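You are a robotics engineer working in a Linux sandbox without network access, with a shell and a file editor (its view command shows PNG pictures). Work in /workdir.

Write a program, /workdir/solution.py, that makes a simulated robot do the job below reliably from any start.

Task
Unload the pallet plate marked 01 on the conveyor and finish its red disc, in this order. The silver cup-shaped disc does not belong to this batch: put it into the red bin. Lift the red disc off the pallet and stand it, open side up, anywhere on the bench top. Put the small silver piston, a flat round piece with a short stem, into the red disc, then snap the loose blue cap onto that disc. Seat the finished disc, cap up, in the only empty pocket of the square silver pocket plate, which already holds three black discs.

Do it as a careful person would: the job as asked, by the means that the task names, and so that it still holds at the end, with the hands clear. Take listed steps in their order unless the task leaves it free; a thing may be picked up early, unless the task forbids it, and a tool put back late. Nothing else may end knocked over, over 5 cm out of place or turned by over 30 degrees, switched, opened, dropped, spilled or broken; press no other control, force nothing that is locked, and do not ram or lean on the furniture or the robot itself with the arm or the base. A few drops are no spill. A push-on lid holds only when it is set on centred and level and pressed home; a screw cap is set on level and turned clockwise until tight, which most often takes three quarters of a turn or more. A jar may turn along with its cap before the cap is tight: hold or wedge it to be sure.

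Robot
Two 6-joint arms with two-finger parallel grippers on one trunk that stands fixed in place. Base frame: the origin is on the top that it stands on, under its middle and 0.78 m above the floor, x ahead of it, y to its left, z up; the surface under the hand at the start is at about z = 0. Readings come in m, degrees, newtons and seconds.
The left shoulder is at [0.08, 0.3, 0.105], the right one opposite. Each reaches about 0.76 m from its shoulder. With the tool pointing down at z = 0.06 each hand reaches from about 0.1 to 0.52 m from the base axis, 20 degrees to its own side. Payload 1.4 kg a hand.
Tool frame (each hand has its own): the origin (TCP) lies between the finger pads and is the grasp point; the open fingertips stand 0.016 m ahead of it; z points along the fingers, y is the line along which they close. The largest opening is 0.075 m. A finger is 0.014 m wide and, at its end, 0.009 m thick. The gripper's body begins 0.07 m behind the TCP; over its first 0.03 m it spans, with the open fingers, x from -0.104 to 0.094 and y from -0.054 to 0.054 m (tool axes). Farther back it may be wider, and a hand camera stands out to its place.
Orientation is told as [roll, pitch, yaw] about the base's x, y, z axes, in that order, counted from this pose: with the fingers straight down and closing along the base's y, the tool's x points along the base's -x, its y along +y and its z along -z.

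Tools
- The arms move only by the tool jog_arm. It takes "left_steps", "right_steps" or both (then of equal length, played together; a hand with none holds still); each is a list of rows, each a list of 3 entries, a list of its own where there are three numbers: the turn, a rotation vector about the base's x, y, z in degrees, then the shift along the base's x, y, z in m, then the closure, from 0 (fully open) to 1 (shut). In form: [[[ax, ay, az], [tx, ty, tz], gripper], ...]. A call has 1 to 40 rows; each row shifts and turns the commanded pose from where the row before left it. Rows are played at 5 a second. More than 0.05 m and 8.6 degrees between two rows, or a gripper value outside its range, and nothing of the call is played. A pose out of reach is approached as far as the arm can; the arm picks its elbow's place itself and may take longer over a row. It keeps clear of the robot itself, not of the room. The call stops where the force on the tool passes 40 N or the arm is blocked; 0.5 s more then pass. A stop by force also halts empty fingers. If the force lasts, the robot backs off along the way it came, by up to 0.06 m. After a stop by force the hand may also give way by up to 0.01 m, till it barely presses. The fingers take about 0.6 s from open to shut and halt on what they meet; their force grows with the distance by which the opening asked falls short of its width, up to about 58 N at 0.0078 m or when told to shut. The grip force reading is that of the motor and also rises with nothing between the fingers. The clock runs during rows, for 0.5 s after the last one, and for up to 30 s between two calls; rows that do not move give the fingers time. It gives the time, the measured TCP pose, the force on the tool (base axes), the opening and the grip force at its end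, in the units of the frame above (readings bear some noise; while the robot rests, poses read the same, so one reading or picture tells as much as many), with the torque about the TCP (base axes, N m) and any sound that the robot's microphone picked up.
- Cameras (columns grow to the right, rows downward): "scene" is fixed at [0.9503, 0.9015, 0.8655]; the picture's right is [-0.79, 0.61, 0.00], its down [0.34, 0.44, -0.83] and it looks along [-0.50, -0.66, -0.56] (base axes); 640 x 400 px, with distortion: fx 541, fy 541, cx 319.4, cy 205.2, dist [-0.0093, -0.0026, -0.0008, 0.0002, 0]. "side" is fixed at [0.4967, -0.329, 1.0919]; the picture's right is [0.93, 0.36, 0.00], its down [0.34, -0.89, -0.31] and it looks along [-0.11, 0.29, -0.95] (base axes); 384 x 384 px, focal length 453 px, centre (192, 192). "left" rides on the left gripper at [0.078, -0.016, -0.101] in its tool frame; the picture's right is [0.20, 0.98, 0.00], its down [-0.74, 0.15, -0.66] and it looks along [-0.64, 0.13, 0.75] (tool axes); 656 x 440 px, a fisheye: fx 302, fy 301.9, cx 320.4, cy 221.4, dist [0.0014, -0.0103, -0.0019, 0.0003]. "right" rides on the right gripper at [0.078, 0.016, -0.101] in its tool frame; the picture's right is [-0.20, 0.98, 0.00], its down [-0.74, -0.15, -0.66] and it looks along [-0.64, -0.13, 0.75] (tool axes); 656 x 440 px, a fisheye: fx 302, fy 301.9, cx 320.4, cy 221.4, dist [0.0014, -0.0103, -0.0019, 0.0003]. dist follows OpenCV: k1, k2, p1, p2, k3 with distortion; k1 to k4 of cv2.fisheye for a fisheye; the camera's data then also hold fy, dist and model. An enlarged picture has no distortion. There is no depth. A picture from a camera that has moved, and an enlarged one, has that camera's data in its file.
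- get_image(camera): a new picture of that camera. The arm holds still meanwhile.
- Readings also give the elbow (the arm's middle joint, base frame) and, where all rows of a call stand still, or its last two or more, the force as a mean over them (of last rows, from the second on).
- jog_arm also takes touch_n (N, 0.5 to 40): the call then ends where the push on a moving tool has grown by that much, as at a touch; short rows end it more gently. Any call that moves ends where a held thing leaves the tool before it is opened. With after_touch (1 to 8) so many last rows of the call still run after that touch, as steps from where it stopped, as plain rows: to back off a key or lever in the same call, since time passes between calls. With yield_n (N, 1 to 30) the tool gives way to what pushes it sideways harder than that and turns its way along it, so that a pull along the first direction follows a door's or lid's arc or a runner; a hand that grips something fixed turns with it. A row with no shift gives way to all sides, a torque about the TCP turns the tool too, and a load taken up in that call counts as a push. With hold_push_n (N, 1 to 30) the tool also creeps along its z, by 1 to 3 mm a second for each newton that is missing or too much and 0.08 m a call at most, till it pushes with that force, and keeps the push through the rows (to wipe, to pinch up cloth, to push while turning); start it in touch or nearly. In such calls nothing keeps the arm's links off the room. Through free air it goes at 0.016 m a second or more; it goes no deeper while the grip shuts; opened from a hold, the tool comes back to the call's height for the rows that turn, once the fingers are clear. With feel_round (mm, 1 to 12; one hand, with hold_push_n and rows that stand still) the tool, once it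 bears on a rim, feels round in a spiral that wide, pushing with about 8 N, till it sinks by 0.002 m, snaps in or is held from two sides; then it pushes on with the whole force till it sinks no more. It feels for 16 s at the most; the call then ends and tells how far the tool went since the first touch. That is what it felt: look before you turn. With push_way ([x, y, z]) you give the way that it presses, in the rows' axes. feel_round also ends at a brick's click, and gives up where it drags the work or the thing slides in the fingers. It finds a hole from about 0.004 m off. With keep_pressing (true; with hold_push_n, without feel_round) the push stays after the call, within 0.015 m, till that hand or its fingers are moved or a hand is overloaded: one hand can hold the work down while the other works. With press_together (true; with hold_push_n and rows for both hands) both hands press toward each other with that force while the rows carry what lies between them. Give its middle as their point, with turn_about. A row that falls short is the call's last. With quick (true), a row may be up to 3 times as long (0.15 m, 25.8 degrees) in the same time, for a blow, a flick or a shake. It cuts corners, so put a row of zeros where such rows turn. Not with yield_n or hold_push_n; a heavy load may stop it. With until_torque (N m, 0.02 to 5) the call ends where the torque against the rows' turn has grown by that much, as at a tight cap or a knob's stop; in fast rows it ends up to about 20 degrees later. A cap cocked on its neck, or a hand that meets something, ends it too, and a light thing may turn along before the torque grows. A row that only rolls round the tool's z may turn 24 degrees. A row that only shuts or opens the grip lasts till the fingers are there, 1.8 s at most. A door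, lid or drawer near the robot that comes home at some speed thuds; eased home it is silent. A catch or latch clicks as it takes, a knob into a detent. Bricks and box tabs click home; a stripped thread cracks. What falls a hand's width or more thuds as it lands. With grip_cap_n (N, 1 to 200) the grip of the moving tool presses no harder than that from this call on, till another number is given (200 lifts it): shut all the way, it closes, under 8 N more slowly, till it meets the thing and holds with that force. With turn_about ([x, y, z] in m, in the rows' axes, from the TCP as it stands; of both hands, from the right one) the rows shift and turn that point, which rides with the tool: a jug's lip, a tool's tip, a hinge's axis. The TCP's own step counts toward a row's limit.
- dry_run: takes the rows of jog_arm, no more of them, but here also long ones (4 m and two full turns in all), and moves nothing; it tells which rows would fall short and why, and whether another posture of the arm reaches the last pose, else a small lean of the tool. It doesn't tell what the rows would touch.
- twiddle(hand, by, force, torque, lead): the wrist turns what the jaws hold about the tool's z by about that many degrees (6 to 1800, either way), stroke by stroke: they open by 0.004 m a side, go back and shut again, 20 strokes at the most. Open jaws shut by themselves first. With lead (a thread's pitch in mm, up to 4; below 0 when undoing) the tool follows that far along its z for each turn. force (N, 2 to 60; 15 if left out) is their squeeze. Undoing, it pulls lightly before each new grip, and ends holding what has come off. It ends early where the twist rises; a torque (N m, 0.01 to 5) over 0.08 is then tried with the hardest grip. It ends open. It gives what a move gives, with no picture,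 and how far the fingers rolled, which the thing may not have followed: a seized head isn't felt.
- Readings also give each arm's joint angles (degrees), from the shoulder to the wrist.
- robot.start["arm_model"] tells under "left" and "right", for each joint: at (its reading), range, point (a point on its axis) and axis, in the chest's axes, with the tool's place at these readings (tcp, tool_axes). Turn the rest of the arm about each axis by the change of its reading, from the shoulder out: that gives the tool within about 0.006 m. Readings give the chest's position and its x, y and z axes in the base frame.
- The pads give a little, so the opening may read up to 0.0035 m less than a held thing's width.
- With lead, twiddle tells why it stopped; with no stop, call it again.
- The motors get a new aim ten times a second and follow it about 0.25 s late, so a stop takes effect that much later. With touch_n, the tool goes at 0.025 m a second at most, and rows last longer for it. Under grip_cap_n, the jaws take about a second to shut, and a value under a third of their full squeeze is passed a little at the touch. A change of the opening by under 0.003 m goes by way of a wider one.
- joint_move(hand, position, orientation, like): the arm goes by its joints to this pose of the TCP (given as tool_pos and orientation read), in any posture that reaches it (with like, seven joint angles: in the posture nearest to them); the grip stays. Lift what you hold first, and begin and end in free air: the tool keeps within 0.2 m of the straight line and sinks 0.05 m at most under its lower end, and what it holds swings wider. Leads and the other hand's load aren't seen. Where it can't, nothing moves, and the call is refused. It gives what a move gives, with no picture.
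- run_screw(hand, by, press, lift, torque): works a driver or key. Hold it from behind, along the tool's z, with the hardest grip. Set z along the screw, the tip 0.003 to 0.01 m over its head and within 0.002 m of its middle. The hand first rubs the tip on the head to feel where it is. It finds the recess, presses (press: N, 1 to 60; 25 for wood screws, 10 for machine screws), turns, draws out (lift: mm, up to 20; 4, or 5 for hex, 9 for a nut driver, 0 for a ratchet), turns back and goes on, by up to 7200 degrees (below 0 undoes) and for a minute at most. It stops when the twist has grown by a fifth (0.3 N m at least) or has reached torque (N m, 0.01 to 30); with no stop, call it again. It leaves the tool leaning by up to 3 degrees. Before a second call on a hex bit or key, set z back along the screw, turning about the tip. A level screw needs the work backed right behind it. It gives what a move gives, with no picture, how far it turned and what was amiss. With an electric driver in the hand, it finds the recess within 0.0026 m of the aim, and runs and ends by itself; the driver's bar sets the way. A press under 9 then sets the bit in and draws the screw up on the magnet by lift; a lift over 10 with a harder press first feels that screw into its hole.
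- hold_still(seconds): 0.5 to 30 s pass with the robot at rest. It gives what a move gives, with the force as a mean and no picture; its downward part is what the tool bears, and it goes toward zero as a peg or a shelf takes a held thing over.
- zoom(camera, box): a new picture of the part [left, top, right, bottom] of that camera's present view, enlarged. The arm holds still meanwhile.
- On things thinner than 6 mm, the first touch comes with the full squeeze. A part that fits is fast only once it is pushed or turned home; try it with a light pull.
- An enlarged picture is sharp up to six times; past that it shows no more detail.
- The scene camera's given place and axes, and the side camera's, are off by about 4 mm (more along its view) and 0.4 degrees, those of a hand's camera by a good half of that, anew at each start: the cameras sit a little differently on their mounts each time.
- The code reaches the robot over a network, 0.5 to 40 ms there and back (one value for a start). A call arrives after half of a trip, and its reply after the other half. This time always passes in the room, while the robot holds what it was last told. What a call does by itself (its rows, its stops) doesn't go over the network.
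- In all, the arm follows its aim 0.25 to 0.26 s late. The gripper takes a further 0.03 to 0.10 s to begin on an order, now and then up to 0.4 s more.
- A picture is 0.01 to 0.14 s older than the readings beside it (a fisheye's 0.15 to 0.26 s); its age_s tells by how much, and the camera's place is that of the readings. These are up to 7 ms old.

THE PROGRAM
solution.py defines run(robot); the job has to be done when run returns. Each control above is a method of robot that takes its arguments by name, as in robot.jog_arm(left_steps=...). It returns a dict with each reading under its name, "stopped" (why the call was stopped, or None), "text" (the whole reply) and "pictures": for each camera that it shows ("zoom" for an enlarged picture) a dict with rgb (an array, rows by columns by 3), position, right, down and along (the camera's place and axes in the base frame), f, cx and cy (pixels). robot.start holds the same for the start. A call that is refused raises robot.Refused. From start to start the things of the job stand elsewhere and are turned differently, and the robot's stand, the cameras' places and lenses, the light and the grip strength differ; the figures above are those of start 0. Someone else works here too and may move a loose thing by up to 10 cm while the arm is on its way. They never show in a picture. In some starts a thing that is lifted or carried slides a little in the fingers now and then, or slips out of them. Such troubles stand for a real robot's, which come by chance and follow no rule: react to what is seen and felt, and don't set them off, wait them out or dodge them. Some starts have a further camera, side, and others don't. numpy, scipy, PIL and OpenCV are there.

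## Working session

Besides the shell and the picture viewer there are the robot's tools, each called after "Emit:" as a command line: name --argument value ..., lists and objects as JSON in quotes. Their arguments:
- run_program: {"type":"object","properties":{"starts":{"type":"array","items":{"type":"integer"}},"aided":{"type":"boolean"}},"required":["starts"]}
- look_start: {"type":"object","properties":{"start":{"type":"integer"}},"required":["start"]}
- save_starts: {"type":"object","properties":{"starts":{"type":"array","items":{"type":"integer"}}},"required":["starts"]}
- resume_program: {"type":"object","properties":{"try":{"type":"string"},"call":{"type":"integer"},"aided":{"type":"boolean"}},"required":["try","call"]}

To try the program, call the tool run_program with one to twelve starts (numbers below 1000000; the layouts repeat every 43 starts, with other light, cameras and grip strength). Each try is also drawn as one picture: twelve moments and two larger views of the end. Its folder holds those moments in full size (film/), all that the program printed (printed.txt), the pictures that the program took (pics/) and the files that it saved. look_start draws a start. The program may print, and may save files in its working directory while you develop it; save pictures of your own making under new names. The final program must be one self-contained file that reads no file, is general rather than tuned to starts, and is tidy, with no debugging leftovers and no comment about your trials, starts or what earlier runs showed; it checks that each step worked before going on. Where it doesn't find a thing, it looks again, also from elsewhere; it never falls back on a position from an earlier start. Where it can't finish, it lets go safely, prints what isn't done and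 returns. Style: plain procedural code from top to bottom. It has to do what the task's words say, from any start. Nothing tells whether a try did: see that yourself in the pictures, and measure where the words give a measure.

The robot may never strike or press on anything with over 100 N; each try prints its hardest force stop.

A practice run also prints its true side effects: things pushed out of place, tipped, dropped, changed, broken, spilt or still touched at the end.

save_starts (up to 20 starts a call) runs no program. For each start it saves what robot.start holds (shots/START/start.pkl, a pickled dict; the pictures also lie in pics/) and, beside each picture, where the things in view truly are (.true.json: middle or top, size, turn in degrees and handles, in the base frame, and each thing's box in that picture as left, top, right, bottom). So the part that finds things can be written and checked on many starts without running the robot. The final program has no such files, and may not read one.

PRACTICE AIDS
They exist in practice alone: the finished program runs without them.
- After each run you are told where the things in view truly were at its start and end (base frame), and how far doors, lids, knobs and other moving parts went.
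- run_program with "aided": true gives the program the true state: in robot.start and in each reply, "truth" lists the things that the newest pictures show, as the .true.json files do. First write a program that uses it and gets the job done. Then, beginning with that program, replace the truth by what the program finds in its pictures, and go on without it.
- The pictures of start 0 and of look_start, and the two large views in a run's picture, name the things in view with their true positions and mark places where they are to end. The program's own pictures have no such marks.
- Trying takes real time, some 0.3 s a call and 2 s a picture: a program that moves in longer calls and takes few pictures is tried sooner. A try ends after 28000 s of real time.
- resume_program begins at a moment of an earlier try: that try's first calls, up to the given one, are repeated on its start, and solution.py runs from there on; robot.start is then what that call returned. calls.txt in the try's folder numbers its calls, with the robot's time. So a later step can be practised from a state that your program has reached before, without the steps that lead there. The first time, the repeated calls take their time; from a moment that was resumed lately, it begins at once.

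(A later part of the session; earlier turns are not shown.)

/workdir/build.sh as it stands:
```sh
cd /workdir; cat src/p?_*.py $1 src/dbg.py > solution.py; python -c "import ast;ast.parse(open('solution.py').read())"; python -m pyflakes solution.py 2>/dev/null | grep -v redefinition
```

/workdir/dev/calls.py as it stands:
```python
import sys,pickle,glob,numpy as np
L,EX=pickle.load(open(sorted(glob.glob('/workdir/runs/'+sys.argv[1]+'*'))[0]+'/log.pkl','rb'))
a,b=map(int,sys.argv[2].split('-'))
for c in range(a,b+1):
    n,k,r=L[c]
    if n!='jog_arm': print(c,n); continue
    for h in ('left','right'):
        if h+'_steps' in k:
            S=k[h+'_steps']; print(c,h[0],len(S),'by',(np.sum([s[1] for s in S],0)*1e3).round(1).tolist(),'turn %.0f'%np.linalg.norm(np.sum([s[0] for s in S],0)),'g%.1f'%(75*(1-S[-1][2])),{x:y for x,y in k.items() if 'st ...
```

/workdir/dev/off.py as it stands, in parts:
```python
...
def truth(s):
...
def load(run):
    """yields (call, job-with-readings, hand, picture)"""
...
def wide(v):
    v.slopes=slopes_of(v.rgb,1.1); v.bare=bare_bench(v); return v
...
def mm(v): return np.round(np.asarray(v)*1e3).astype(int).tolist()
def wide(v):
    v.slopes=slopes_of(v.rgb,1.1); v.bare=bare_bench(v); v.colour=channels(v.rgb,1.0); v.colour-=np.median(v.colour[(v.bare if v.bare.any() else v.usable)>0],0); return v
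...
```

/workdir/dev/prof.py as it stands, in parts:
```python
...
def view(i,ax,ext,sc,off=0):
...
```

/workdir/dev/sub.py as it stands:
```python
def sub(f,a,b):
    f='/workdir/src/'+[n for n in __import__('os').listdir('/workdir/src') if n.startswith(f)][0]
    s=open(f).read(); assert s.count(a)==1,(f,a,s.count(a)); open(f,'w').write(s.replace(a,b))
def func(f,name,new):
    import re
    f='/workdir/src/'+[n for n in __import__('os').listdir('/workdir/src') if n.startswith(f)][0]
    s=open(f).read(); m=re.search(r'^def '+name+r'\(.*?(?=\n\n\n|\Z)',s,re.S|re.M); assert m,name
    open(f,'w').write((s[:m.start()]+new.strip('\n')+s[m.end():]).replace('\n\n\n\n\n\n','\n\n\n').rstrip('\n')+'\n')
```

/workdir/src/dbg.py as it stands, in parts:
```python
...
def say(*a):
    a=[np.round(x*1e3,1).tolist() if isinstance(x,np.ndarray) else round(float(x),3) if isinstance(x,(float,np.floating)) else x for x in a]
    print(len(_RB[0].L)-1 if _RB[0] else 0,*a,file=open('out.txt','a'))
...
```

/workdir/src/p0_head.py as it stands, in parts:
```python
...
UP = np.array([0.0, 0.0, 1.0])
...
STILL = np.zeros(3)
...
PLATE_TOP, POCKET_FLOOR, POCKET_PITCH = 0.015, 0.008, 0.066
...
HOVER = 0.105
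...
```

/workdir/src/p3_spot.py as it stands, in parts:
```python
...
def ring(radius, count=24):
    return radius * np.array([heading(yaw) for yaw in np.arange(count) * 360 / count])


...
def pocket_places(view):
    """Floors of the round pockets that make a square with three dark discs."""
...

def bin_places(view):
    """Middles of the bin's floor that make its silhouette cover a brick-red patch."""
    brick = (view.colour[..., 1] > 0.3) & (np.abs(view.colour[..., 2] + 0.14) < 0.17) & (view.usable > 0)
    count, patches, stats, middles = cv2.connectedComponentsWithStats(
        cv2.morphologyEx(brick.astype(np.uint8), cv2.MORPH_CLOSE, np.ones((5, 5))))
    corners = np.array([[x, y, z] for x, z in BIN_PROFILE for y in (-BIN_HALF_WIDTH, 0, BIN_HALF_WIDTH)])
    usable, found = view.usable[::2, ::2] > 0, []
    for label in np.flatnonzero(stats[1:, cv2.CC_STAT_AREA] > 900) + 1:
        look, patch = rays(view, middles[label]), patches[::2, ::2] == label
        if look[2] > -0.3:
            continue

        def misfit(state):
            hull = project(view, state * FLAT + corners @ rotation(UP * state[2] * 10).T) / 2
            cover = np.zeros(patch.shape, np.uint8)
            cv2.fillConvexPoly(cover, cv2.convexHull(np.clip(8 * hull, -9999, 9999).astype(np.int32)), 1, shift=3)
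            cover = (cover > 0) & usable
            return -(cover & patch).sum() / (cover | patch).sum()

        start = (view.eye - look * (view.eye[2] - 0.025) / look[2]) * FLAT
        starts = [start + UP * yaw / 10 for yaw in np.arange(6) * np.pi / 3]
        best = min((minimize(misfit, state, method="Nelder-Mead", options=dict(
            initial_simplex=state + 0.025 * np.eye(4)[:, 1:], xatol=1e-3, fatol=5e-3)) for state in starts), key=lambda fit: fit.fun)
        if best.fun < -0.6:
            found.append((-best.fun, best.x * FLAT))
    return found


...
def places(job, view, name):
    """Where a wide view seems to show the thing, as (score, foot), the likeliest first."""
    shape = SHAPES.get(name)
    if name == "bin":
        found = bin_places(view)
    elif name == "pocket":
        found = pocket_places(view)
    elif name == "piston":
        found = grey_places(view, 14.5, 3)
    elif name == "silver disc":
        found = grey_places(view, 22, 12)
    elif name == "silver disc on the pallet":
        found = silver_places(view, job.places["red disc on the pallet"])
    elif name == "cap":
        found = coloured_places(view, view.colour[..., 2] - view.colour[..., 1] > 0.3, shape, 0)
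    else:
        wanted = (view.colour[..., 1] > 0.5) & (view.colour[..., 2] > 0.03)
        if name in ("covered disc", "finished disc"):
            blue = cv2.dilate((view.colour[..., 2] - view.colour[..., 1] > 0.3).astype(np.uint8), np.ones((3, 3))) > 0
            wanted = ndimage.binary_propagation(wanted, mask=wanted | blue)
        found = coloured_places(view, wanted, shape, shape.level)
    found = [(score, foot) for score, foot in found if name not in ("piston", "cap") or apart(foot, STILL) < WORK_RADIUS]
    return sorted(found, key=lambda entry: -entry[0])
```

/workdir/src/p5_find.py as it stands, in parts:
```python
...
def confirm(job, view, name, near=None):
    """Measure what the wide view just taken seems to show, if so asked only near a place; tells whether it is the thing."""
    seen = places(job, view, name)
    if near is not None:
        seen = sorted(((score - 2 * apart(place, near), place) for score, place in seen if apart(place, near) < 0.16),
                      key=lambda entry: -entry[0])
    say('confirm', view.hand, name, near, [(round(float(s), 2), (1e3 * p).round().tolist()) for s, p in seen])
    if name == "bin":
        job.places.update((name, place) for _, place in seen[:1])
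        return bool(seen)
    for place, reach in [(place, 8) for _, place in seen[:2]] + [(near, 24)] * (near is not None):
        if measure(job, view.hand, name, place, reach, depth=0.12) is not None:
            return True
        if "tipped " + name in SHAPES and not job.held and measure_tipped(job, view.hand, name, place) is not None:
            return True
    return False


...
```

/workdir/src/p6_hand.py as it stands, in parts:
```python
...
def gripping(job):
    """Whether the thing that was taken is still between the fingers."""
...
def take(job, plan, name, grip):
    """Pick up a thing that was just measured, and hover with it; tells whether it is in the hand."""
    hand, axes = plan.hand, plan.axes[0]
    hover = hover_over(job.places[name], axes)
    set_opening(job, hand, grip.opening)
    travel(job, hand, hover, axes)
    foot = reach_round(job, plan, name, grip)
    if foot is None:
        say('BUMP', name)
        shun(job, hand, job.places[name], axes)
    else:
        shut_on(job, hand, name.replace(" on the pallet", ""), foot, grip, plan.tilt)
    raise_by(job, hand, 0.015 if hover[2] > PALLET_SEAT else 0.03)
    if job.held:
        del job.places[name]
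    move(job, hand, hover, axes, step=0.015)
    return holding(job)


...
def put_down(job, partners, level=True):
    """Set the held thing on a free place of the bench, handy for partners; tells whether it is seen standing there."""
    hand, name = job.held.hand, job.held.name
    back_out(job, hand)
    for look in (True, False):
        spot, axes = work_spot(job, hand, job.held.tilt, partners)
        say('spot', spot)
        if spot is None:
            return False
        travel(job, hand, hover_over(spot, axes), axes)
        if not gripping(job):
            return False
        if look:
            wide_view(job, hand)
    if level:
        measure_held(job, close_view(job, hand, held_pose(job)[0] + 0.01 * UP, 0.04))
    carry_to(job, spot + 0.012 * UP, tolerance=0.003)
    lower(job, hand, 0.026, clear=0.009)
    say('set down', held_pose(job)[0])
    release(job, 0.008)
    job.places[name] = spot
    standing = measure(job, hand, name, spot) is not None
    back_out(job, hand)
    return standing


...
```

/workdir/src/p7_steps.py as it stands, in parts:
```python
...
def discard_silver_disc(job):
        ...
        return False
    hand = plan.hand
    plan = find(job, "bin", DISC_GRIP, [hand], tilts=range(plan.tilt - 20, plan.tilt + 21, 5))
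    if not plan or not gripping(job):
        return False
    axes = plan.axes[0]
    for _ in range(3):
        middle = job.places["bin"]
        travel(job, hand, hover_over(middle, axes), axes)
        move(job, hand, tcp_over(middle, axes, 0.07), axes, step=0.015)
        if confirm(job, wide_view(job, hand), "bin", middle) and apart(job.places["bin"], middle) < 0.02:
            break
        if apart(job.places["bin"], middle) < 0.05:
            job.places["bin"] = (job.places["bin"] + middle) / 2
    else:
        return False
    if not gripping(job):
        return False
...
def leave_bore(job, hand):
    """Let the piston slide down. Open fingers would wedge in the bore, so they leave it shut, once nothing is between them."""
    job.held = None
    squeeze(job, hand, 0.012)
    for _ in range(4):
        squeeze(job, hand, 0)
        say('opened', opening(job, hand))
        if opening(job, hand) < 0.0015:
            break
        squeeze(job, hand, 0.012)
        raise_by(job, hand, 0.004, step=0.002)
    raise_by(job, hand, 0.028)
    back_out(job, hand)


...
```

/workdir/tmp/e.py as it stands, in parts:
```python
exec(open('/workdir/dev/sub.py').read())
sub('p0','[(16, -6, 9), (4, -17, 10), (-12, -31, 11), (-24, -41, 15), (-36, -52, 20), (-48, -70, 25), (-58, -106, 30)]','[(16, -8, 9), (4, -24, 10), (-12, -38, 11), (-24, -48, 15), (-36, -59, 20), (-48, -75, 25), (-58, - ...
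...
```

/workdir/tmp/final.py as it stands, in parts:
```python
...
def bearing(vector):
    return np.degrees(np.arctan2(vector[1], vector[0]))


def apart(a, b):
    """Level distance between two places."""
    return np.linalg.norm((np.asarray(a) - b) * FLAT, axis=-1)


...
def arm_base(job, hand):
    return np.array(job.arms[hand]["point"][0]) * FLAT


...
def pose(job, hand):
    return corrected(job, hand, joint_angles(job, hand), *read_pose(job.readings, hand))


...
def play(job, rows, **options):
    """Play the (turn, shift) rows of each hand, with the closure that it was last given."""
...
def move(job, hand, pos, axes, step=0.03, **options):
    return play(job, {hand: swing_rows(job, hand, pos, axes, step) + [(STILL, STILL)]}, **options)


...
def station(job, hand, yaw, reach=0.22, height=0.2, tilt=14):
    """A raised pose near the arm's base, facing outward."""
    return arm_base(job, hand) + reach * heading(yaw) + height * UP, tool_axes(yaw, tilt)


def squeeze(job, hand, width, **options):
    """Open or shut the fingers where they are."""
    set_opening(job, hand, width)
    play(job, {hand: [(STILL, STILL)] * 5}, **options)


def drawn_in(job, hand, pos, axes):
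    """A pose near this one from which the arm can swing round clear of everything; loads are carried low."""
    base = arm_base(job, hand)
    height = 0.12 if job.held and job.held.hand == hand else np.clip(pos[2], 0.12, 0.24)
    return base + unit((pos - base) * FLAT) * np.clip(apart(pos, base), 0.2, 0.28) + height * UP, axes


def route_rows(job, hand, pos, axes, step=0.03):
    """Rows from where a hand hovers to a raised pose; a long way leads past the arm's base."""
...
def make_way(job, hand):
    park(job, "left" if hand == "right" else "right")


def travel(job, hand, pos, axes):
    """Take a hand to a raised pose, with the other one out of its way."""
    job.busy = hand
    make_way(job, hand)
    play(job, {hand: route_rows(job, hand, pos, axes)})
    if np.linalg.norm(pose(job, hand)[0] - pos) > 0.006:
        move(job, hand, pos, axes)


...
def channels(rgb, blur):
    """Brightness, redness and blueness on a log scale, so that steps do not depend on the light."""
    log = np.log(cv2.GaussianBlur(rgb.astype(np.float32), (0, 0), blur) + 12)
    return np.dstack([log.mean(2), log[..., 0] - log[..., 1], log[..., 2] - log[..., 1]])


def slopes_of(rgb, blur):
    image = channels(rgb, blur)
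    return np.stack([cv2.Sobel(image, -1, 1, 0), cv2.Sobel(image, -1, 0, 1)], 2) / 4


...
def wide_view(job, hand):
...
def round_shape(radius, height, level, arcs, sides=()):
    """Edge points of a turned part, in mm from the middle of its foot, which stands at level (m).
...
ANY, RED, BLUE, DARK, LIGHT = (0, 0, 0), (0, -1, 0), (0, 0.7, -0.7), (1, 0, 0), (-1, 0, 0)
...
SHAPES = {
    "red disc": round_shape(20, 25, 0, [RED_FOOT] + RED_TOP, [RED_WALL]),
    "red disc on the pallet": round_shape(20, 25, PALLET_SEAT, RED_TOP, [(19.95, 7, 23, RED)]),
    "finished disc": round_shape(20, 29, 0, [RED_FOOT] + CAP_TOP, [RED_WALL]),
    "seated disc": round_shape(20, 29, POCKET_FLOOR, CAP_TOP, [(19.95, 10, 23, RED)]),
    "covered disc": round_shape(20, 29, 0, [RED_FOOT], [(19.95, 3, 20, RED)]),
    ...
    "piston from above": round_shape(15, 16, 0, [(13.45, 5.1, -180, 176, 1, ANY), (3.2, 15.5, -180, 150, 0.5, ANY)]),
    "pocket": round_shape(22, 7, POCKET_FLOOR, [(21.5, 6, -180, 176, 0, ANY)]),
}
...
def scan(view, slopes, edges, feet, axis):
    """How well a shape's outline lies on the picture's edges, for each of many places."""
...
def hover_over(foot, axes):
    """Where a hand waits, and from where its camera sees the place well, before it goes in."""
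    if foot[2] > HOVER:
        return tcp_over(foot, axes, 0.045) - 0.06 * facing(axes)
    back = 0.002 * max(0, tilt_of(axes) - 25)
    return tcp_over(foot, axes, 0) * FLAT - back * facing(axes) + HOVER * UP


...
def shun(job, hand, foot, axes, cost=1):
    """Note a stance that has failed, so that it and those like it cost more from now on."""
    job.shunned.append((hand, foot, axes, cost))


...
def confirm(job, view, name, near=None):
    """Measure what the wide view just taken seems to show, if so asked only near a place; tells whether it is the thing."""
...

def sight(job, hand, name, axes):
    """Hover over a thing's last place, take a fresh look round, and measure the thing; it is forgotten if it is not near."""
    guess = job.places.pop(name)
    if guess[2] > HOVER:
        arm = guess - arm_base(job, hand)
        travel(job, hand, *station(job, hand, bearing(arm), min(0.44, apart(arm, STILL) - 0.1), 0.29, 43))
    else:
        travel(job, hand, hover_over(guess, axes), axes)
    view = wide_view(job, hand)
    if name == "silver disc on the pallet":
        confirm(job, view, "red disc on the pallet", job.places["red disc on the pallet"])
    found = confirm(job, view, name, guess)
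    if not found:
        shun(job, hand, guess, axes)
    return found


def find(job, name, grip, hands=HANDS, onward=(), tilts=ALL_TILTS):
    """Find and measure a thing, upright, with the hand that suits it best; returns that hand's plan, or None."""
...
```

```bash
cd /workdir; grep -n "pocket" runs/045_start70/out.txt | cut -c1-200 | head -40; python dev/calls.py 045_start68 101-112;  python dev/calls.py 045_start73 101-110
```

```text
3:2 confirm left pocket None [(0.51, [-34.0, -107.0, 8.0])]
4:3    fit l pocket 0.158 [-71.9, -173.4, -52.9] ax [-0.0, -0.0] d [-37.7, -65.9, -60.9] err [-361, 54, -61] None
12:6 confirm right pocket None []
15:9 confirm left pocket None [(0.6, [419.0, 397.0, 8.0]), (0.58, [530.0, 341.0, 8.0])]
16:10    fit l pocket 0.905 [409.9, 392.5, 18.2] ax [0.7, -1.2] d [-9.2, -4.5, 10.2] err [121, 620, 10] None
171:197 confirm left pocket [416.0, 395.8, 11.5] [(0.51, [413.0, 387.0, 8.0]), (0.37, [526.0, 351.0, 8.0])]
172:198    fit l pocket 0.892 [403.9, 386.1, 18.1] ax [1.6, -1.0] d [-9.5, -1.0, 10.1] err [115, 613, 10] None
188:221 confirm left pocket [409.8, 387.8, 11.1] []
189:222    fit l pocket 0.211 [403.1, 397.3, 37.7] ax [-0.0, -0.0] d [-6.7, 9.5, 26.6] err [114, 624, 30] None
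191:224 confirm left pocket None []
192:225 confirm right pocket None [(0.76, [189.0, -644.0, 8.0])]
193:226    fit r pocket 1.0 [191.2, -655.4, -2.1] ax [0.4, 1.1] d [2.5, -11.2, -10.1] err [-98, -428, -10] None
195:228 confirm left pocket None [(0.68, [431.0, 389.0, 8.0]), (0.58, [586.0, 218.0, 8.0]), (0.57, [564.0, 41.0, 8.0])]
196:229    fit l pocket 0.905 [422.7, 387.0, 15.9] ax [-0.1, -0.5] d [-8.4, -1.8, 7.9] err [134, 614, 8] None
202:235 confirm left pocket [427.6, 389.4, 10.7] [(0.34, [540.0, 343.0, 8.0])]
203:236    fit l pocket 0.214 [530.3, 342.5, 14.4] ax [1.8, 0.1] d [-9.5, -0.9, 6.4] err [241, 570, 6] None
204:237    fit l pocket 0.211 [405.6, 400.5, 15.2] ax [-0.0, 0.0] d [-22.0, 11.1, 4.5] err [117, 628, 7] None
206:239 confirm left pocket None [(0.66, [532.0, 345.0, 8.0])]
207:240    fit l pocket 0.326 [530.5, 342.8, 13.8] ax [0.4, 0.1] d [-1.7, -1.8, 5.8] err [242, 570, 6] None
208:241 confirm right pocket None [(0.76, [192.0, -643.0, 8.0])]
209:242    fit r pocket 1.0 [193.3, -654.1, -2.4] ax [0.5, 1.1] d [1.4, -11.6, -10.4] err [-96, -427, -10] None
212:244 confirm left pocket None [(0.66, [429.0, 390.0, 8.0]), (0.58, [567.0, 36.0, 8.0]), (0.56, [582.0, 213.0, 8.0])]
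213:245    fit l pocket 0.926 [422.8, 386.1, 16.3] ax [-0.1, -0.6] d [-6.2, -3.5, 8.3] err [134, 613, 8] None
220:251 confirm left pocket [428.0, 388.6, 10.9] []
221:252    fit l pocket 0.646 [421.7, 389.9, 1.1] ax [-1.3, 2.0] d [-6.3, 1.2, -9.8] err [133, 617, -7] None
225:253 BUMP pocket
245:271 confirm left pocket [418.5, 387.7, 6.0] [(0.63, [411.0, 388.0, 8.0])]
246:272    fit l pocket 0.884 [412.3, 387.9, 10.9] ax [0.1, -0.7] d [1.3, 0.0, 2.9] err [123, 615, 3] None
282:306 confirm left pocket [413.0, 389.1, 8.8] []
283:307    fit l pocket 0.895 [414.5, 387.1, 12.9] ax [-0.3, -0.6] d [1.4, -2.0, 4.2] err [125, 614, 5] None
287:308 BUMP pocket
306:325 confirm left pocket [415.7, 389.0, 9.3] []
307:326    fit l pocket 0.916 [418.4, 385.4, 11.6] ax [-0.4, -0.4] d [2.7, -3.6, 2.3] err [129, 612, 4] None
331:347 confirm left pocket [420.3, 384.7, 9.0] [(0.8, [421.0, 386.0, 8.0])]
332:348    fit l pocket 0.916 [418.6, 386.4, 11.0] ax [-0.5, -0.5] d [-2.9, 0.0, 3.0] err [130, 613, 3] None
336:349 BUMP pocket
355:366 confirm left pocket [420.1, 385.9, 8.8] []
356:367    fit l pocket 0.874 [416.7, 384.8, 12.0] ax [-0.5, -0.7] d [-3.4, -1.1, 3.2] err [128, 612, 4] None
383:391 confirm left pocket [418.3, 383.6, 9.1] []
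384:392    fit l pocket 0.0 [382.5, 378.3, 16.4] ax [0.0, 0.0] d [-35.7, -5.3, 7.4] err [94, 605, 8] None
101 l 1 by [-0.9, 1.8, 0.2] turn 3 g0.0 {} [224.1, -26.5, 44.1] [-0.1, -44.3, -64.0] F [-3.4, 3.1, -1.4] w6.3 53.0 
102 l 1 by [-0.9, 1.8, 0.7] turn 3 g0.0 {} [223.1, -26.2, 45.4] [0.0, -41.3, -64.2] F [-1.3, 2.4, -0.9] w6.3 52.4 
103 l 1 by [-0.9, 1.8, -0.2] turn 3 g0.0 {} [223.0, -25.3, 44.7] [-0.2, -38.2, -63.8] F [-1.7, 2.9, -0.3] w6.3 52.9 
104 l 1 by [-0.9, 1.8, 0.5] turn 3 g0.0 {} [222.6, -24.2, 45.4] [-0.1, -35.1, -63.9] F [-2.0, 2.7, -1.1] w6.3 52.2 
105 l 1 by [-0.9, 1.8, -0.0] turn 3 g0.0 {} [222.4, -23.2, 44.7] [-0.1, -32.3, -63.9] F [-1.2, 3.4, -1.3] w6.3 53.3 
106 l 1 by [-0.4, 0.9, 0.5] turn 3 g0.0 {} [222.9, -23.7, 45.0] [-0.2, -29.2, -63.9] F [-1.3, 2.2, -1.4] w6.3 53.5 
107 l 6 by [0.0, -0.0, -4.7] turn 0 g0.0 {'touch_n': 6} [222.6, -23.2, 40.7] [-0.2, -28.7, -63.9] F [0.0, 0.0, 1.2] w6.3 53.5 
108 l 5 by [0.0, 0.0, 0.0] turn 0 g12.0 {} [226.1, -25.5, 43.1] [0.4, -29.6, -64.0] F [0.4, -0.9, 2.0] w11.9 0.0 stopped in row 2 (
109 l 5 by [0.0, 0.0, 0.0] turn 0 g0.0 {} [224.9, -26.0, 43.1] [0.3, -29.7, -64.1] F [1.3, -1.1, 3.4] w0.0 37.7 
110 l 6 by [-0.1, 0.2, 28.1] turn 0 g0.0 {} [223.3, -23.6, 68.1] [0.3, -28.7, -64.2] F [1.4, -0.3, -2.3] w0.0 38.0 
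111 l 4 by [-7.0, 14.0, 37.1] turn 0 g0.0 {} [216.7, -9.3, 105.2] [0.3, -28.7, -64.1] F [0.3, 0.3, -1.8] w0.0 37.1 
112 dry_run
101 l 1 by [-0.6, 1.9, -0.6] turn 3 g0.0 {} [224.2, 18.6, 56.0] [-3.0, -31.6, -74.7] F [-2.5, 3.7, -0.8] w6.2 54.8 
102 l 1 by [-0.6, 1.9, -0.4] turn 3 g0.0 {} [224.0, 18.4, 55.5] [-2.9, -28.8, -74.9] F [-0.9, 2.2, -0.3] w6.2 55.2 
103 l 1 by [-0.6, 1.9, -0.6] turn 3 g0.0 {} [224.3, 19.6, 54.2] [-3.0, -25.8, -74.9] F [-2.9, 2.0, -0.3] w6.2 55.0 
104 l 1 by [-0.6, 1.9, -0.2] turn 3 g0.0 {} [224.1, 20.1, 54.2] [-2.6, -23.1, -75.1] F [-1.6, 3.9, -0.5] w6.2 55.1 
105 l 1 by [-0.3, 1.0, -1.0] turn 3 g0.0 {} [224.3, 19.6, 52.4] [-2.8, -19.7, -74.9] F [-1.6, 2.5, -1.1] w6.2 55.1 
106 l 7 by [0.0, -0.0, -5.6] turn 0 g0.0 {'touch_n': 6} [224.1, 19.8, 47.3] [-2.9, -19.4, -74.8] F [-0.2, 0.5, 1.5] w6.2 55.2 
107 l 5 by [0.0, 0.0, 0.0] turn 0 g12.0 {} [224.9, 19.6, 48.1] [-2.9, -19.6, -74.8] F [0.8, -0.7, 0.8] w12.5 0.1 stopped in row 1 (
108 l 5 by [0.0, 0.0, 0.0] turn 0 g0.0 {} [225.8, 20.2, 47.5] [-2.7, -19.6, -74.8] F [0.5, -1.3, 2.3] w0.0 40.9 
109 l 6 by [-0.1, 0.2, 28.0] turn 0 g0.0 {} [225.8, 20.2, 74.5] [-2.8, -19.5, -74.8] F [-1.4, 2.6, -2.5] w0.0 40.2 
110 l 4 by [-0.8, 3.2, 33.5] turn 0 g0.0 {} [224.1, 24.2, 107.3] [-2.8, -19.5, -74.8] F [-0.3, 0.4, -1.4] w0.0 40.5 
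```

```bash
cd /workdir; grep -l "force on the tool passed" runs/0{3[5-9],4*}_*/out.txt | wc -l; ls -d runs/0{3[5-9],4*}_* | wc -l; grep -A1 -B1 "force on the tool passed" runs/0{3[5-9],4[0-4]}_*/out.txt | cut -c1-220 | head -30; grep "force on the tool passed" runs/045_start{68,73}/out.txt; python dev/ov.py 045_start70 9,10,225,226,13,228 2 0.8
```

```text
5
62
runs/041_start3/out.txt-466      -> [538.4, -33.0, 6.7] offset [0.0, 0.1, 0.0, 1.1, 1.2, 1.3, -1.9]
runs/041_start3/out.txt:467       # stops so far: 1, the hardest at 49 N | stopped in row 2 (right hand): the force on the tool passed its limit at 49 N (the readings are from after the stop); the commanded pose is now t
runs/041_start3/out.txt-467 BUMP pocket
--
runs/043_start57/out.txt-221 plan left 25 [0] 0.207 0.147 
runs/043_start57/out.txt:222       # stopped in row 15 (left hand): the force on the tool passed its limit at 46 N (the readings are from after the stop); the commanded pose is now the measured one
runs/043_start57/out.txt:223       # the left forearm leant on something, up to 9 N | stopped in row 3 (left hand): the force on the tool passed its limit at 49 N (the readings are from after the stop); the commanded pos
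runs/043_start57/out.txt-224 confirm left pocket [347.0, 759.2, 12.6] []
runs/045_start68/out.txt:108       # stopped in row 2 (left hand): the force on the tool passed its limit at 40 N (the readings are from after the stop); the commanded pose is now the measured one
runs/045_start73/out.txt:107       # stopped in row 1 (left hand): the force on the tool passed its limit at 40 N (the readings are from after the stop); the commanded pose is now the measured one
6
```

View /workdir/tmp/a.png

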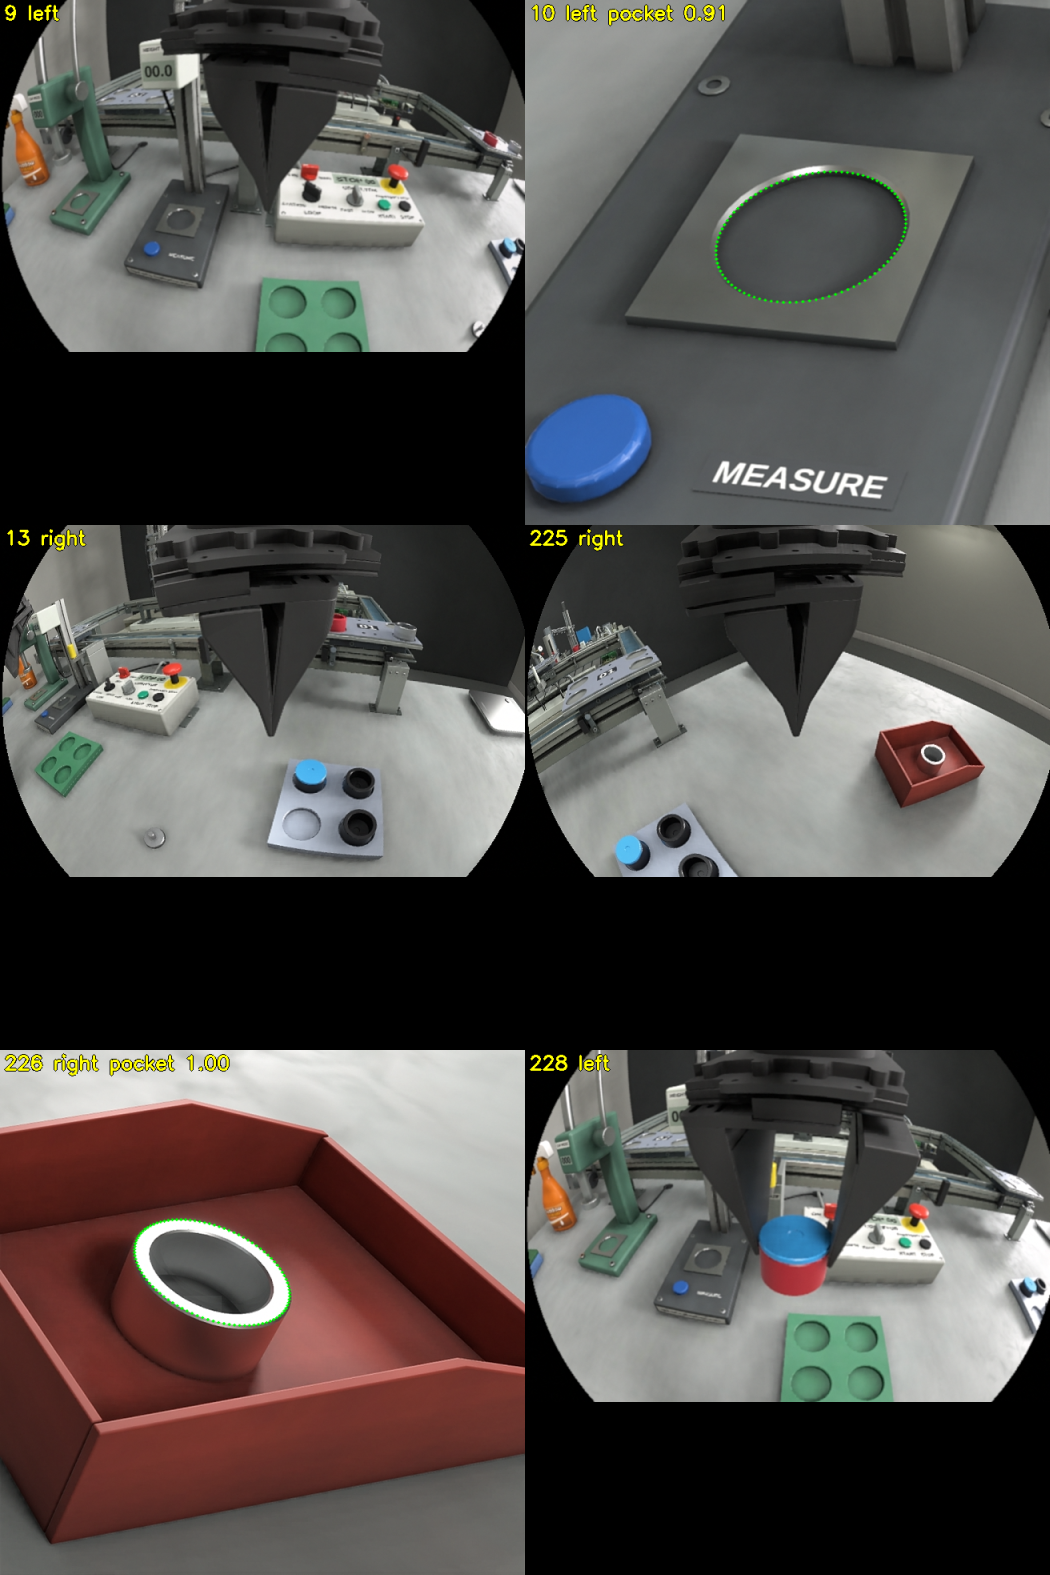

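```bash
cd /workdir; cat > tmp/t2.py <<'E'
exec(open('dev/off.py').read())
out=[]
for run in sorted(glob.glob('runs/04[345]_*')):
    s=int(run.split('start')[1]); T=truth(s)
    job,V,L,EX=load(run)
    for v in V:
        if v.fisheye is None: continue
        if v.call>40 and not (s in (70,) and v.call<260): continue
        wide(v); v.run=run; v.T=T['pocket']; v.truth=None
        out.append(dict(run=run,call=v.call,T=v.T,v={k:getattr(v,k) for k in ('hand','rgb','focal','centre','fisheye','eye','axes','usable','bare')}))
pickle.dump(out,open('tmp/wides.pkl','wb')); print(len(out))
E
time python tmp/t2.py
cat > tmp/t3.py <<'E'
exec(open('dev/off.py').read())
D=pickle.load(open('tmp/wides.pkl','rb'))
BLACK=round_shape(20,22,POCKET_FLOOR,[(20,7,-80,80,0,DARK),(19,23,100,260,1,DARK)],[(19.95,9,20,DARK)])
WORK_RADIUS=2
def discs(view,floor):
    sc=[np.max([scan(view,view.slopes,BLACK.edges[::2],floor+ring(POCKET_PITCH*k+m,144),UP) for m in (-.004,-.002,0,.002,.004)],0) for k in (1,2**.5)]
    b,o=(ndimage.maximum_filter1d(s,3,mode='wrap') for s in sc)
    S=np.sort([np.roll(b,18),np.roll(b,-18),o],0)
    return S[0].max(),S[1].max(),S.mean(0).max()
for d in D:
    v=SimpleNamespace(**d['v']); v.slopes=slopes_of(v.rgb,1.1); v.colour=channels(v.rgb,1.0); v.colour-=np.median(v.colour[(v.bare if v.bare.any() else v.usable)>0],0)
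    for s,p in pocket_places(v):
        print('T' if apart(p,d['T'])<.03 else 'F',d['run'][5:],d['call'],v.hand[0],round(s,2),mm(p)[:2],'%.2f %.2f %.2f'%discs(v,p),'dist %.2f'%apart(p,v.eye))
E
python tmp/t3.py > tmp/t3.txt; grep -c ^T tmp/t3.txt;  grep -c ^F tmp/t3.txt; grep ^T tmp/t3.txt | sort -k10 -n | head -14; grep ^F tmp/t3.txt | sort -k10 -n | tail -12
```

```text
220
55
296
T 043_start218 15 r 0.51 [562, -8] 0.00 0.10 0.07 dist 0.46
T 043_start54 2 l 0.57 [386, 45] 0.00 0.17 0.08 dist 0.31
T 045_start66 2 l 0.73 [337, 23] 0.10 0.14 0.15 dist 0.28
T 045_start66 36 l 0.75 [336, 24] 0.13 0.16 0.16 dist 0.28
T 043_start57 7 l 0.5 [294, 1] 0.03 0.30 0.20 dist 0.29
T 044_start57 7 l 0.52 [295, 1] 0.05 0.36 0.22 dist 0.29
T 044_start61 2 l 0.72 [392, 139] 0.06 0.22 0.24 dist 0.28
T 045_start67 2 l 0.66 [463, 101] 0.20 0.24 0.24 dist 0.36
T 044_start62 10 l 0.52 [331, 11] 0.11 0.44 0.29 dist 0.30
T 045_start71 2 l 0.7 [345, 39] 0.14 0.39 0.32 dist 0.28
T 044_start61 9 l 0.75 [388, 124] 0.10 0.43 0.37 dist 0.26
T 045_start70 21 r 0.76 [276, -230] 0.24 0.29 0.39 dist 0.17
T 043_start175 9 l 0.61 [521, -28] 0.11 0.53 0.40 dist 0.45
T 045_start72 2 l 0.61 [493, 68] 0.28 0.55 0.42 dist 0.40
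F 044_start304 2 l 0.6 [505, -12] 0.11 0.25 0.32 dist 0.44
F 045_start67 38 l 0.69 [465, 104] 0.19 0.29 0.32 dist 0.37
F 044_start261 2 l 0.61 [498, -6] 0.14 0.25 0.33 dist 0.43
F 044_start261 9 l 0.59 [502, -13] 0.12 0.50 0.33 dist 0.43
F 045_start67 10 l 0.59 [431, 112] 0.21 0.38 0.36 dist 0.30
F 043_start132 11 l 0.62 [514, -11] 0.15 0.52 0.37 dist 0.44
F 045_start72 9 l 0.58 [466, 77] 0.14 0.52 0.39 dist 0.35
F 043_start58 2 l 0.63 [389, 112] 0.20 0.40 0.40 dist 0.29
F 043_start54 14 r 0.52 [418, 57] 0.31 0.42 0.47 dist 0.39
F 044_start60 8 l 0.58 [373, -32] 0.32 0.53 0.48 dist 0.36
F 045_start72 11 r 0.57 [532, 99] 0.40 0.50 0.49 dist 0.50
F 043_start55 10 r 0.62 [321, 121] 0.36 0.58 0.54 dist 0.39
real	0m59.074s
user	0m49.066s
sys	0m10.063s
```

```bash
cd /workdir; cat > tmp/t3.py <<'E'
exec(open('dev/off.py').read())
D=pickle.load(open('tmp/wides.pkl','rb'))
BLACK=round_shape(20,22,POCKET_FLOOR,[(20,7,-80,80,0,DARK),(19,23,100,260,1,DARK)],[(19.95,9,20,DARK)])
WORK_RADIUS=2
def discs(view,floor):
    floors=view.eye+(floor-view.eye)*np.linspace(.82,1.18,13)[:,None,None]
    b,o=(ndimage.maximum_filter(scan(view,view.slopes,BLACK.edges[::3],(floors+ring(POCKET_PITCH*k,144)).reshape(-1,3),UP).reshape(13,-1),3,mode=('nearest','wrap')) for k in (1,2**.5))
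    S=np.sort([np.roll(b,18,1),np.roll(b,-18,1),o],0)
    return S[0].max(),S[1].max(),S.mean(0).max()
for d in D:
    v=SimpleNamespace(**d['v']); v.slopes=slopes_of(v.rgb,1.1); v.colour=channels(v.rgb,1.0); v.colour-=np.median(v.colour[(v.bare if v.bare.any() else v.usable)>0],0)
    for s,p in pocket_places(v):
        print('T' if apart(p,d['T'])<.03 else 'N' if apart(p,d['T'])<.075 else 'F',d['run'][5:],d['call'],v.hand[0],round(s,2),mm(p)[:2],'%.2f %.2f %.2f'%discs(v,p),'dist %.2f'%apart(p,v.eye),mm(apart(p,d['T'])))
E
time python tmp/t3.py > tmp/t3.txt; grep -c ^T tmp/t3.txt;  grep -c ^F tmp/t3.txt; grep ^T tmp/t3.txt | sort -k10 -n | head -14; grep ^N tmp/t3.txt | sort -k10 -n ; grep ^F tmp/t3.txt | sort -k10 -n | tail -12; grep "start70.*\[4[0-3]., [34]..\]\|57 7 l" tmp/t3.txt
```

```text
55
270
T 043_start218 15 r 0.51 [562, -8] 0.00 0.08 0.08 dist 0.46 26
T 045_start66 2 l 0.73 [337, 23] 0.12 0.20 0.19 dist 0.28 11
T 045_start66 36 l 0.75 [336, 24] 0.13 0.27 0.20 dist 0.28 11
T 044_start57 7 l 0.52 [295, 1] 0.08 0.40 0.23 dist 0.29 10
T 043_start57 7 l 0.5 [294, 1] 0.10 0.37 0.24 dist 0.29 10
T 044_start62 10 l 0.52 [331, 11] 0.12 0.43 0.28 dist 0.30 23
T 045_start71 2 l 0.7 [345, 39] 0.17 0.43 0.33 dist 0.28 19
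T 043_start54 2 l 0.57 [386, 45] 0.30 0.37 0.41 dist 0.31 27
T 045_start70 31 r 0.76 [288, -218] 0.19 0.49 0.41 dist 0.13 9
T 045_start72 2 l 0.61 [493, 68] 0.22 0.52 0.41 dist 0.40 22
T 045_start67 2 l 0.66 [463, 101] 0.24 0.54 0.42 dist 0.36 28
T 044_start63 17 r 0.68 [214, 71] 0.20 0.42 0.43 dist 0.28 2
T 045_start70 230 r 0.78 [280, -223] 0.16 0.57 0.43 dist 0.12 10
T 045_start70 246 r 0.76 [280, -224] 0.17 0.55 0.44 dist 0.13 9
N 044_start261 11 r 0.5 [584, -5] 0.00 0.06 0.05 dist 0.48 46
N 044_start304 11 r 0.54 [570, -4] 0.02 0.11 0.10 dist 0.47 34
N 045_start71 2 l 0.52 [407, 4] 0.06 0.16 0.12 dist 0.35 62
N 045_start70 204 l 0.63 [356, -240] 0.02 0.17 0.13 dist 0.34 68
N 045_start69 2 l 0.53 [366, 2] 0.00 0.09 0.14 dist 0.32 44
N 044_start304 9 l 0.59 [506, -14] 0.06 0.35 0.25 dist 0.43 40
N 043_start218 2 l 0.65 [516, -13] 0.05 0.20 0.27 dist 0.45 31
N 043_start132 2 l 0.6 [510, -9] 0.10 0.25 0.31 dist 0.44 39
N 043_start175 2 l 0.64 [505, -11] 0.11 0.26 0.31 dist 0.44 42
N 044_start304 2 l 0.6 [505, -12] 0.12 0.27 0.32 dist 0.44 41
N 044_start261 2 l 0.61 [498, -6] 0.17 0.28 0.33 dist 0.43 50
N 043_start132 11 l 0.62 [514, -11] 0.16 0.45 0.35 dist 0.44 35
N 044_start261 9 l 0.59 [502, -13] 0.17 0.50 0.36 dist 0.43 45
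N 045_start72 9 l 0.58 [466, 77] 0.18 0.54 0.37 dist 0.35 48
N 043_start58 12 l 0.58 [365, 102] 0.18 0.54 0.41 dist 0.25 54
N 043_start54 11 l 0.56 [344, 55] 0.23 0.54 0.43 dist 0.27 67
N 043_start58 15 r 0.51 [418, 110] 0.35 0.47 0.44 dist 0.43 38
N 043_start58 2 l 0.63 [389, 112] 0.23 0.54 0.44 dist 0.29 44
N 045_start67 10 l 0.59 [431, 112] 0.27 0.54 0.45 dist 0.30 50
N 045_start67 38 l 0.69 [465, 104] 0.24 0.60 0.46 dist 0.37 31
N 045_start72 11 r 0.57 [532, 99] 0.36 0.54 0.49 dist 0.50 32
N 043_start54 14 r 0.52 [418, 57] 0.31 0.58 0.50 dist 0.39 38
N 045_start71 12 r 0.6 [363, 67] 0.32 0.52 0.50 dist 0.36 49
N 043_start56 11 r 0.53 [520, 110] 0.32 0.60 0.52 dist 0.49 50
N 044_start60 8 l 0.58 [373, -32] 0.38 0.61 0.54 dist 0.36 35
N 043_start55 10 r 0.62 [321, 121] 0.37 0.64 0.55 dist 0.39 34
F 043_start54 36 r 0.52 [383, -67] 0.00 0.16 0.24 dist 0.22 92
F 044_start65 14 l 0.52 [695, -38] 0.20 0.22 0.24 dist 0.40 329
F 043_start57 23 l 0.56 [630, 23] 0.21 0.27 0.26 dist 0.36 335
F 045_start67 15 l 0.56 [647, 6] 0.19 0.30 0.26 dist 0.35 195
F 045_start72 16 l 0.54 [662, 0] 0.14 0.32 0.26 dist 0.36 165
F 043_start58 19 l 0.53 [633, 10] 0.20 0.29 0.27 dist 0.34 232
F 044_start62 20 l 0.56 [671, -20] 0.22 0.31 0.28 dist 0.38 324
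F 045_start67 35 r 0.55 [601, 136] 0.15 0.31 0.28 dist 0.47 151
F 044_start63 22 l 0.54 [656, -9] 0.21 0.33 0.29 dist 0.36 451
F 045_start71 17 l 0.54 [654, 57] 0.21 0.30 0.30 dist 0.33 309
F 045_start66 15 l 0.56 [674, 45] 0.31 0.32 0.31 dist 0.35 328
F 045_start73 19 l 0.55 [696, -37] 0.25 0.34 0.31 dist 0.40 354
F 043_start57 7 l 0.53 [353, 740] 0.00 0.09 0.07 dist 0.51 751
F 043_start57 7 l 0.5 [682, 422] 0.00 0.16 0.07 dist 0.53 578
T 043_start57 7 l 0.5 [294, 1] 0.10 0.37 0.24 dist 0.29 10
F 044_start57 7 l 0.52 [352, 739] 0.00 0.11 0.07 dist 0.51 750
T 044_start57 7 l 0.52 [295, 1] 0.08 0.40 0.23 dist 0.29 10
F 044_start57 7 l 0.51 [308, 663] 0.00 0.14 0.07 dist 0.42 673
F 045_start70 28 l 0.66 [420, 409] 0.07 0.13 0.09 dist 0.33 649
F 045_start70 228 l 0.68 [403, 396] 0.04 0.08 0.12 dist 0.27 633
F 045_start70 244 l 0.65 [402, 394] 0.03 0.12 0.13 dist 0.27 631
real	1m49.599s
user	1m35.455s
sys	0m14.231s
```

```bash
cd /workdir; cat > tmp/e1.py <<'E'
exec(open('/workdir/dev/sub.py').read())
sub('p2','''    "pocket": round_shape(22''','''    "black disc": round_shape(20, 22, POCKET_FLOOR, [(20, 7, -80, 80, 0, DARK), (19, 23, 100, 260, 1, DARK)], [(19.95, 9, 20, DARK)]),
    "pocket": round_shape(22''')
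sub('p3','''def bin_places(view):''','''def among_black_discs(view, floor):
    """Whether the outlines of three black discs make a square with a pocket, whose distance is known only roughly."""
    floors = view.eye + (floor - view.eye) * np.linspace(0.82, 1.18, 13)[:, None, None]
    beside, opposite = (scan(view, view.slopes, SHAPES["black disc"].edges[::3], (floors + ring(radius, 144)).reshape(-1, 3), UP)
                        for radius in (POCKET_PITCH, POCKET_PITCH * 2 ** 0.5))
    beside, opposite = (ndimage.maximum_filter(scores.reshape(13, 144), 3, mode=("nearest", "wrap")) for scores in (beside, opposite))
    say('   among', (opposite + np.roll(beside, 18, 1) + np.roll(beside, -18, 1)).max() / 3)
    return (opposite + np.roll(beside, 18, 1) + np.roll(beside, -18, 1)).max() / 3 > 0.28


def bin_places(view):''')
sub('p5','''                      key=lambda entry: -entry[0])
    say('confirm\'''','''                      key=lambda entry: -entry[0])
    elif name == "pocket":
        seen = [(score, place) for score, place in seen if among_black_discs(view, place)]
    say('confirm\'''')
sub('p1','''    """Take a hand to a raised pose, with the other one out of its way."""
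    job.busy = hand
    make_way(job, hand)
    play(job, {hand: route_rows(job, hand, pos, axes)})
    if np.linalg.norm(pose(job, hand)[0] - pos) > 0.006:
        move(job, hand, pos, axes)''','''    """Take a hand to a raised pose, with the other one out of its way; it draws back if it meets anything, and tells whether it did not."""
    job.busy = hand
    make_way(job, hand)
    stopped = play(job, {hand: route_rows(job, hand, pos, axes)})["stopped"] or ""
    if "force" in stopped or "blocked" in stopped:
        move(job, hand, *drawn_in(job, hand, *pose(job, hand)), step=0.015)
        return False
    if np.linalg.norm(pose(job, hand)[0] - pos) > 0.006:
        move(job, hand, pos, axes)
    return True''')
func('p5','sight','''
def sight(job, hand, name, axes):
    """Hover over a thing's last place, take a fresh look round, and measure the thing; it is forgotten if it is not near."""
    guess = job.places.pop(name)
    lookout, arm = (hover_over(guess, axes), axes), guess - arm_base(job, hand)
    if guess[2] > HOVER:
        lookout = station(job, hand, bearing(arm), min(0.44, apart(arm, STILL) - 0.1), 0.29, 43)
    if not travel(job, hand, *lookout):
        shun(job, hand, guess, axes, 3)
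        return False
    view = wide_view(job, hand)
    if name == "silver disc on the pallet":
        confirm(job, view, "red disc on the pallet", job.places["red disc on the pallet"])
    found = confirm(job, view, name, guess)
    if not found:
        shun(job, hand, guess, axes)
    return found
''')
sub('p6','''    travel(job, hand, hover, axes)
    foot = reach_round''','''    if not travel(job, hand, hover, axes):
        shun(job, hand, job.places[name], axes, 3)
        return False
    foot = reach_round''')
sub('p6','''        travel(job, hand, hover_over(spot, axes), axes)
        if not gripping(job):
''','''        if not travel(job, hand, hover_over(spot, axes), axes) or not gripping(job):
''')
sub('p7','''        travel(job, hand, hover_over(middle, axes), axes)
''','''        if not travel(job, hand, hover_over(middle, axes), axes):
            return False
''')
sub('p7','''    squeeze(job, hand, 0.012)
    for _ in range(4):''','''    squeeze(job, hand, 0.011)
    for _ in range(4):''')
sub('p7','''        squeeze(job, hand, 0.012)
        raise_by''','''        squeeze(job, hand, 0.011)
        raise_by''')
E
python tmp/e1.py; sh build.sh; python - <<'E'
import pickle,glob,collections,re
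C=collections.Counter()
for f in glob.glob('/workdir/runs/04[345]_*/log.pkl'):
    for n,k,r in pickle.load(open(f,'rb'))[0]:
        if r.get('stopped'): C[re.sub(r'[\d.]+','#',r['stopped'])[:130]]+=1
for k,v in C.most_common(): print(v,k)
E
```

```text
133 stopped in row # (right hand): the force on the tool changed by as much as was asked; the commanded pose now lies on the row's lin
119 stopped in row # (left hand): the force on the tool changed by as much as was asked; the commanded pose now lies on the row's line
23 stopped in row # (left hand): the arm was blocked (forearm on something outside); the commanded pose is now the measured one
17 stopped in row # (left hand): the force on the tool passed its limit at # N (the readings are from after the stop); the commanded 
5 stopped in row # (right hand): the held thing left the tool; the commanded pose is now the measured one
4 stopped in row # (left hand): the arm was blocked; the commanded pose is now the measured one
3 stopped in row # (left hand): the arm was blocked (hand on something outside); the commanded pose is now the measured one
2 stopped in row # (left hand): the held thing left the tool; the commanded pose is now the measured one
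```

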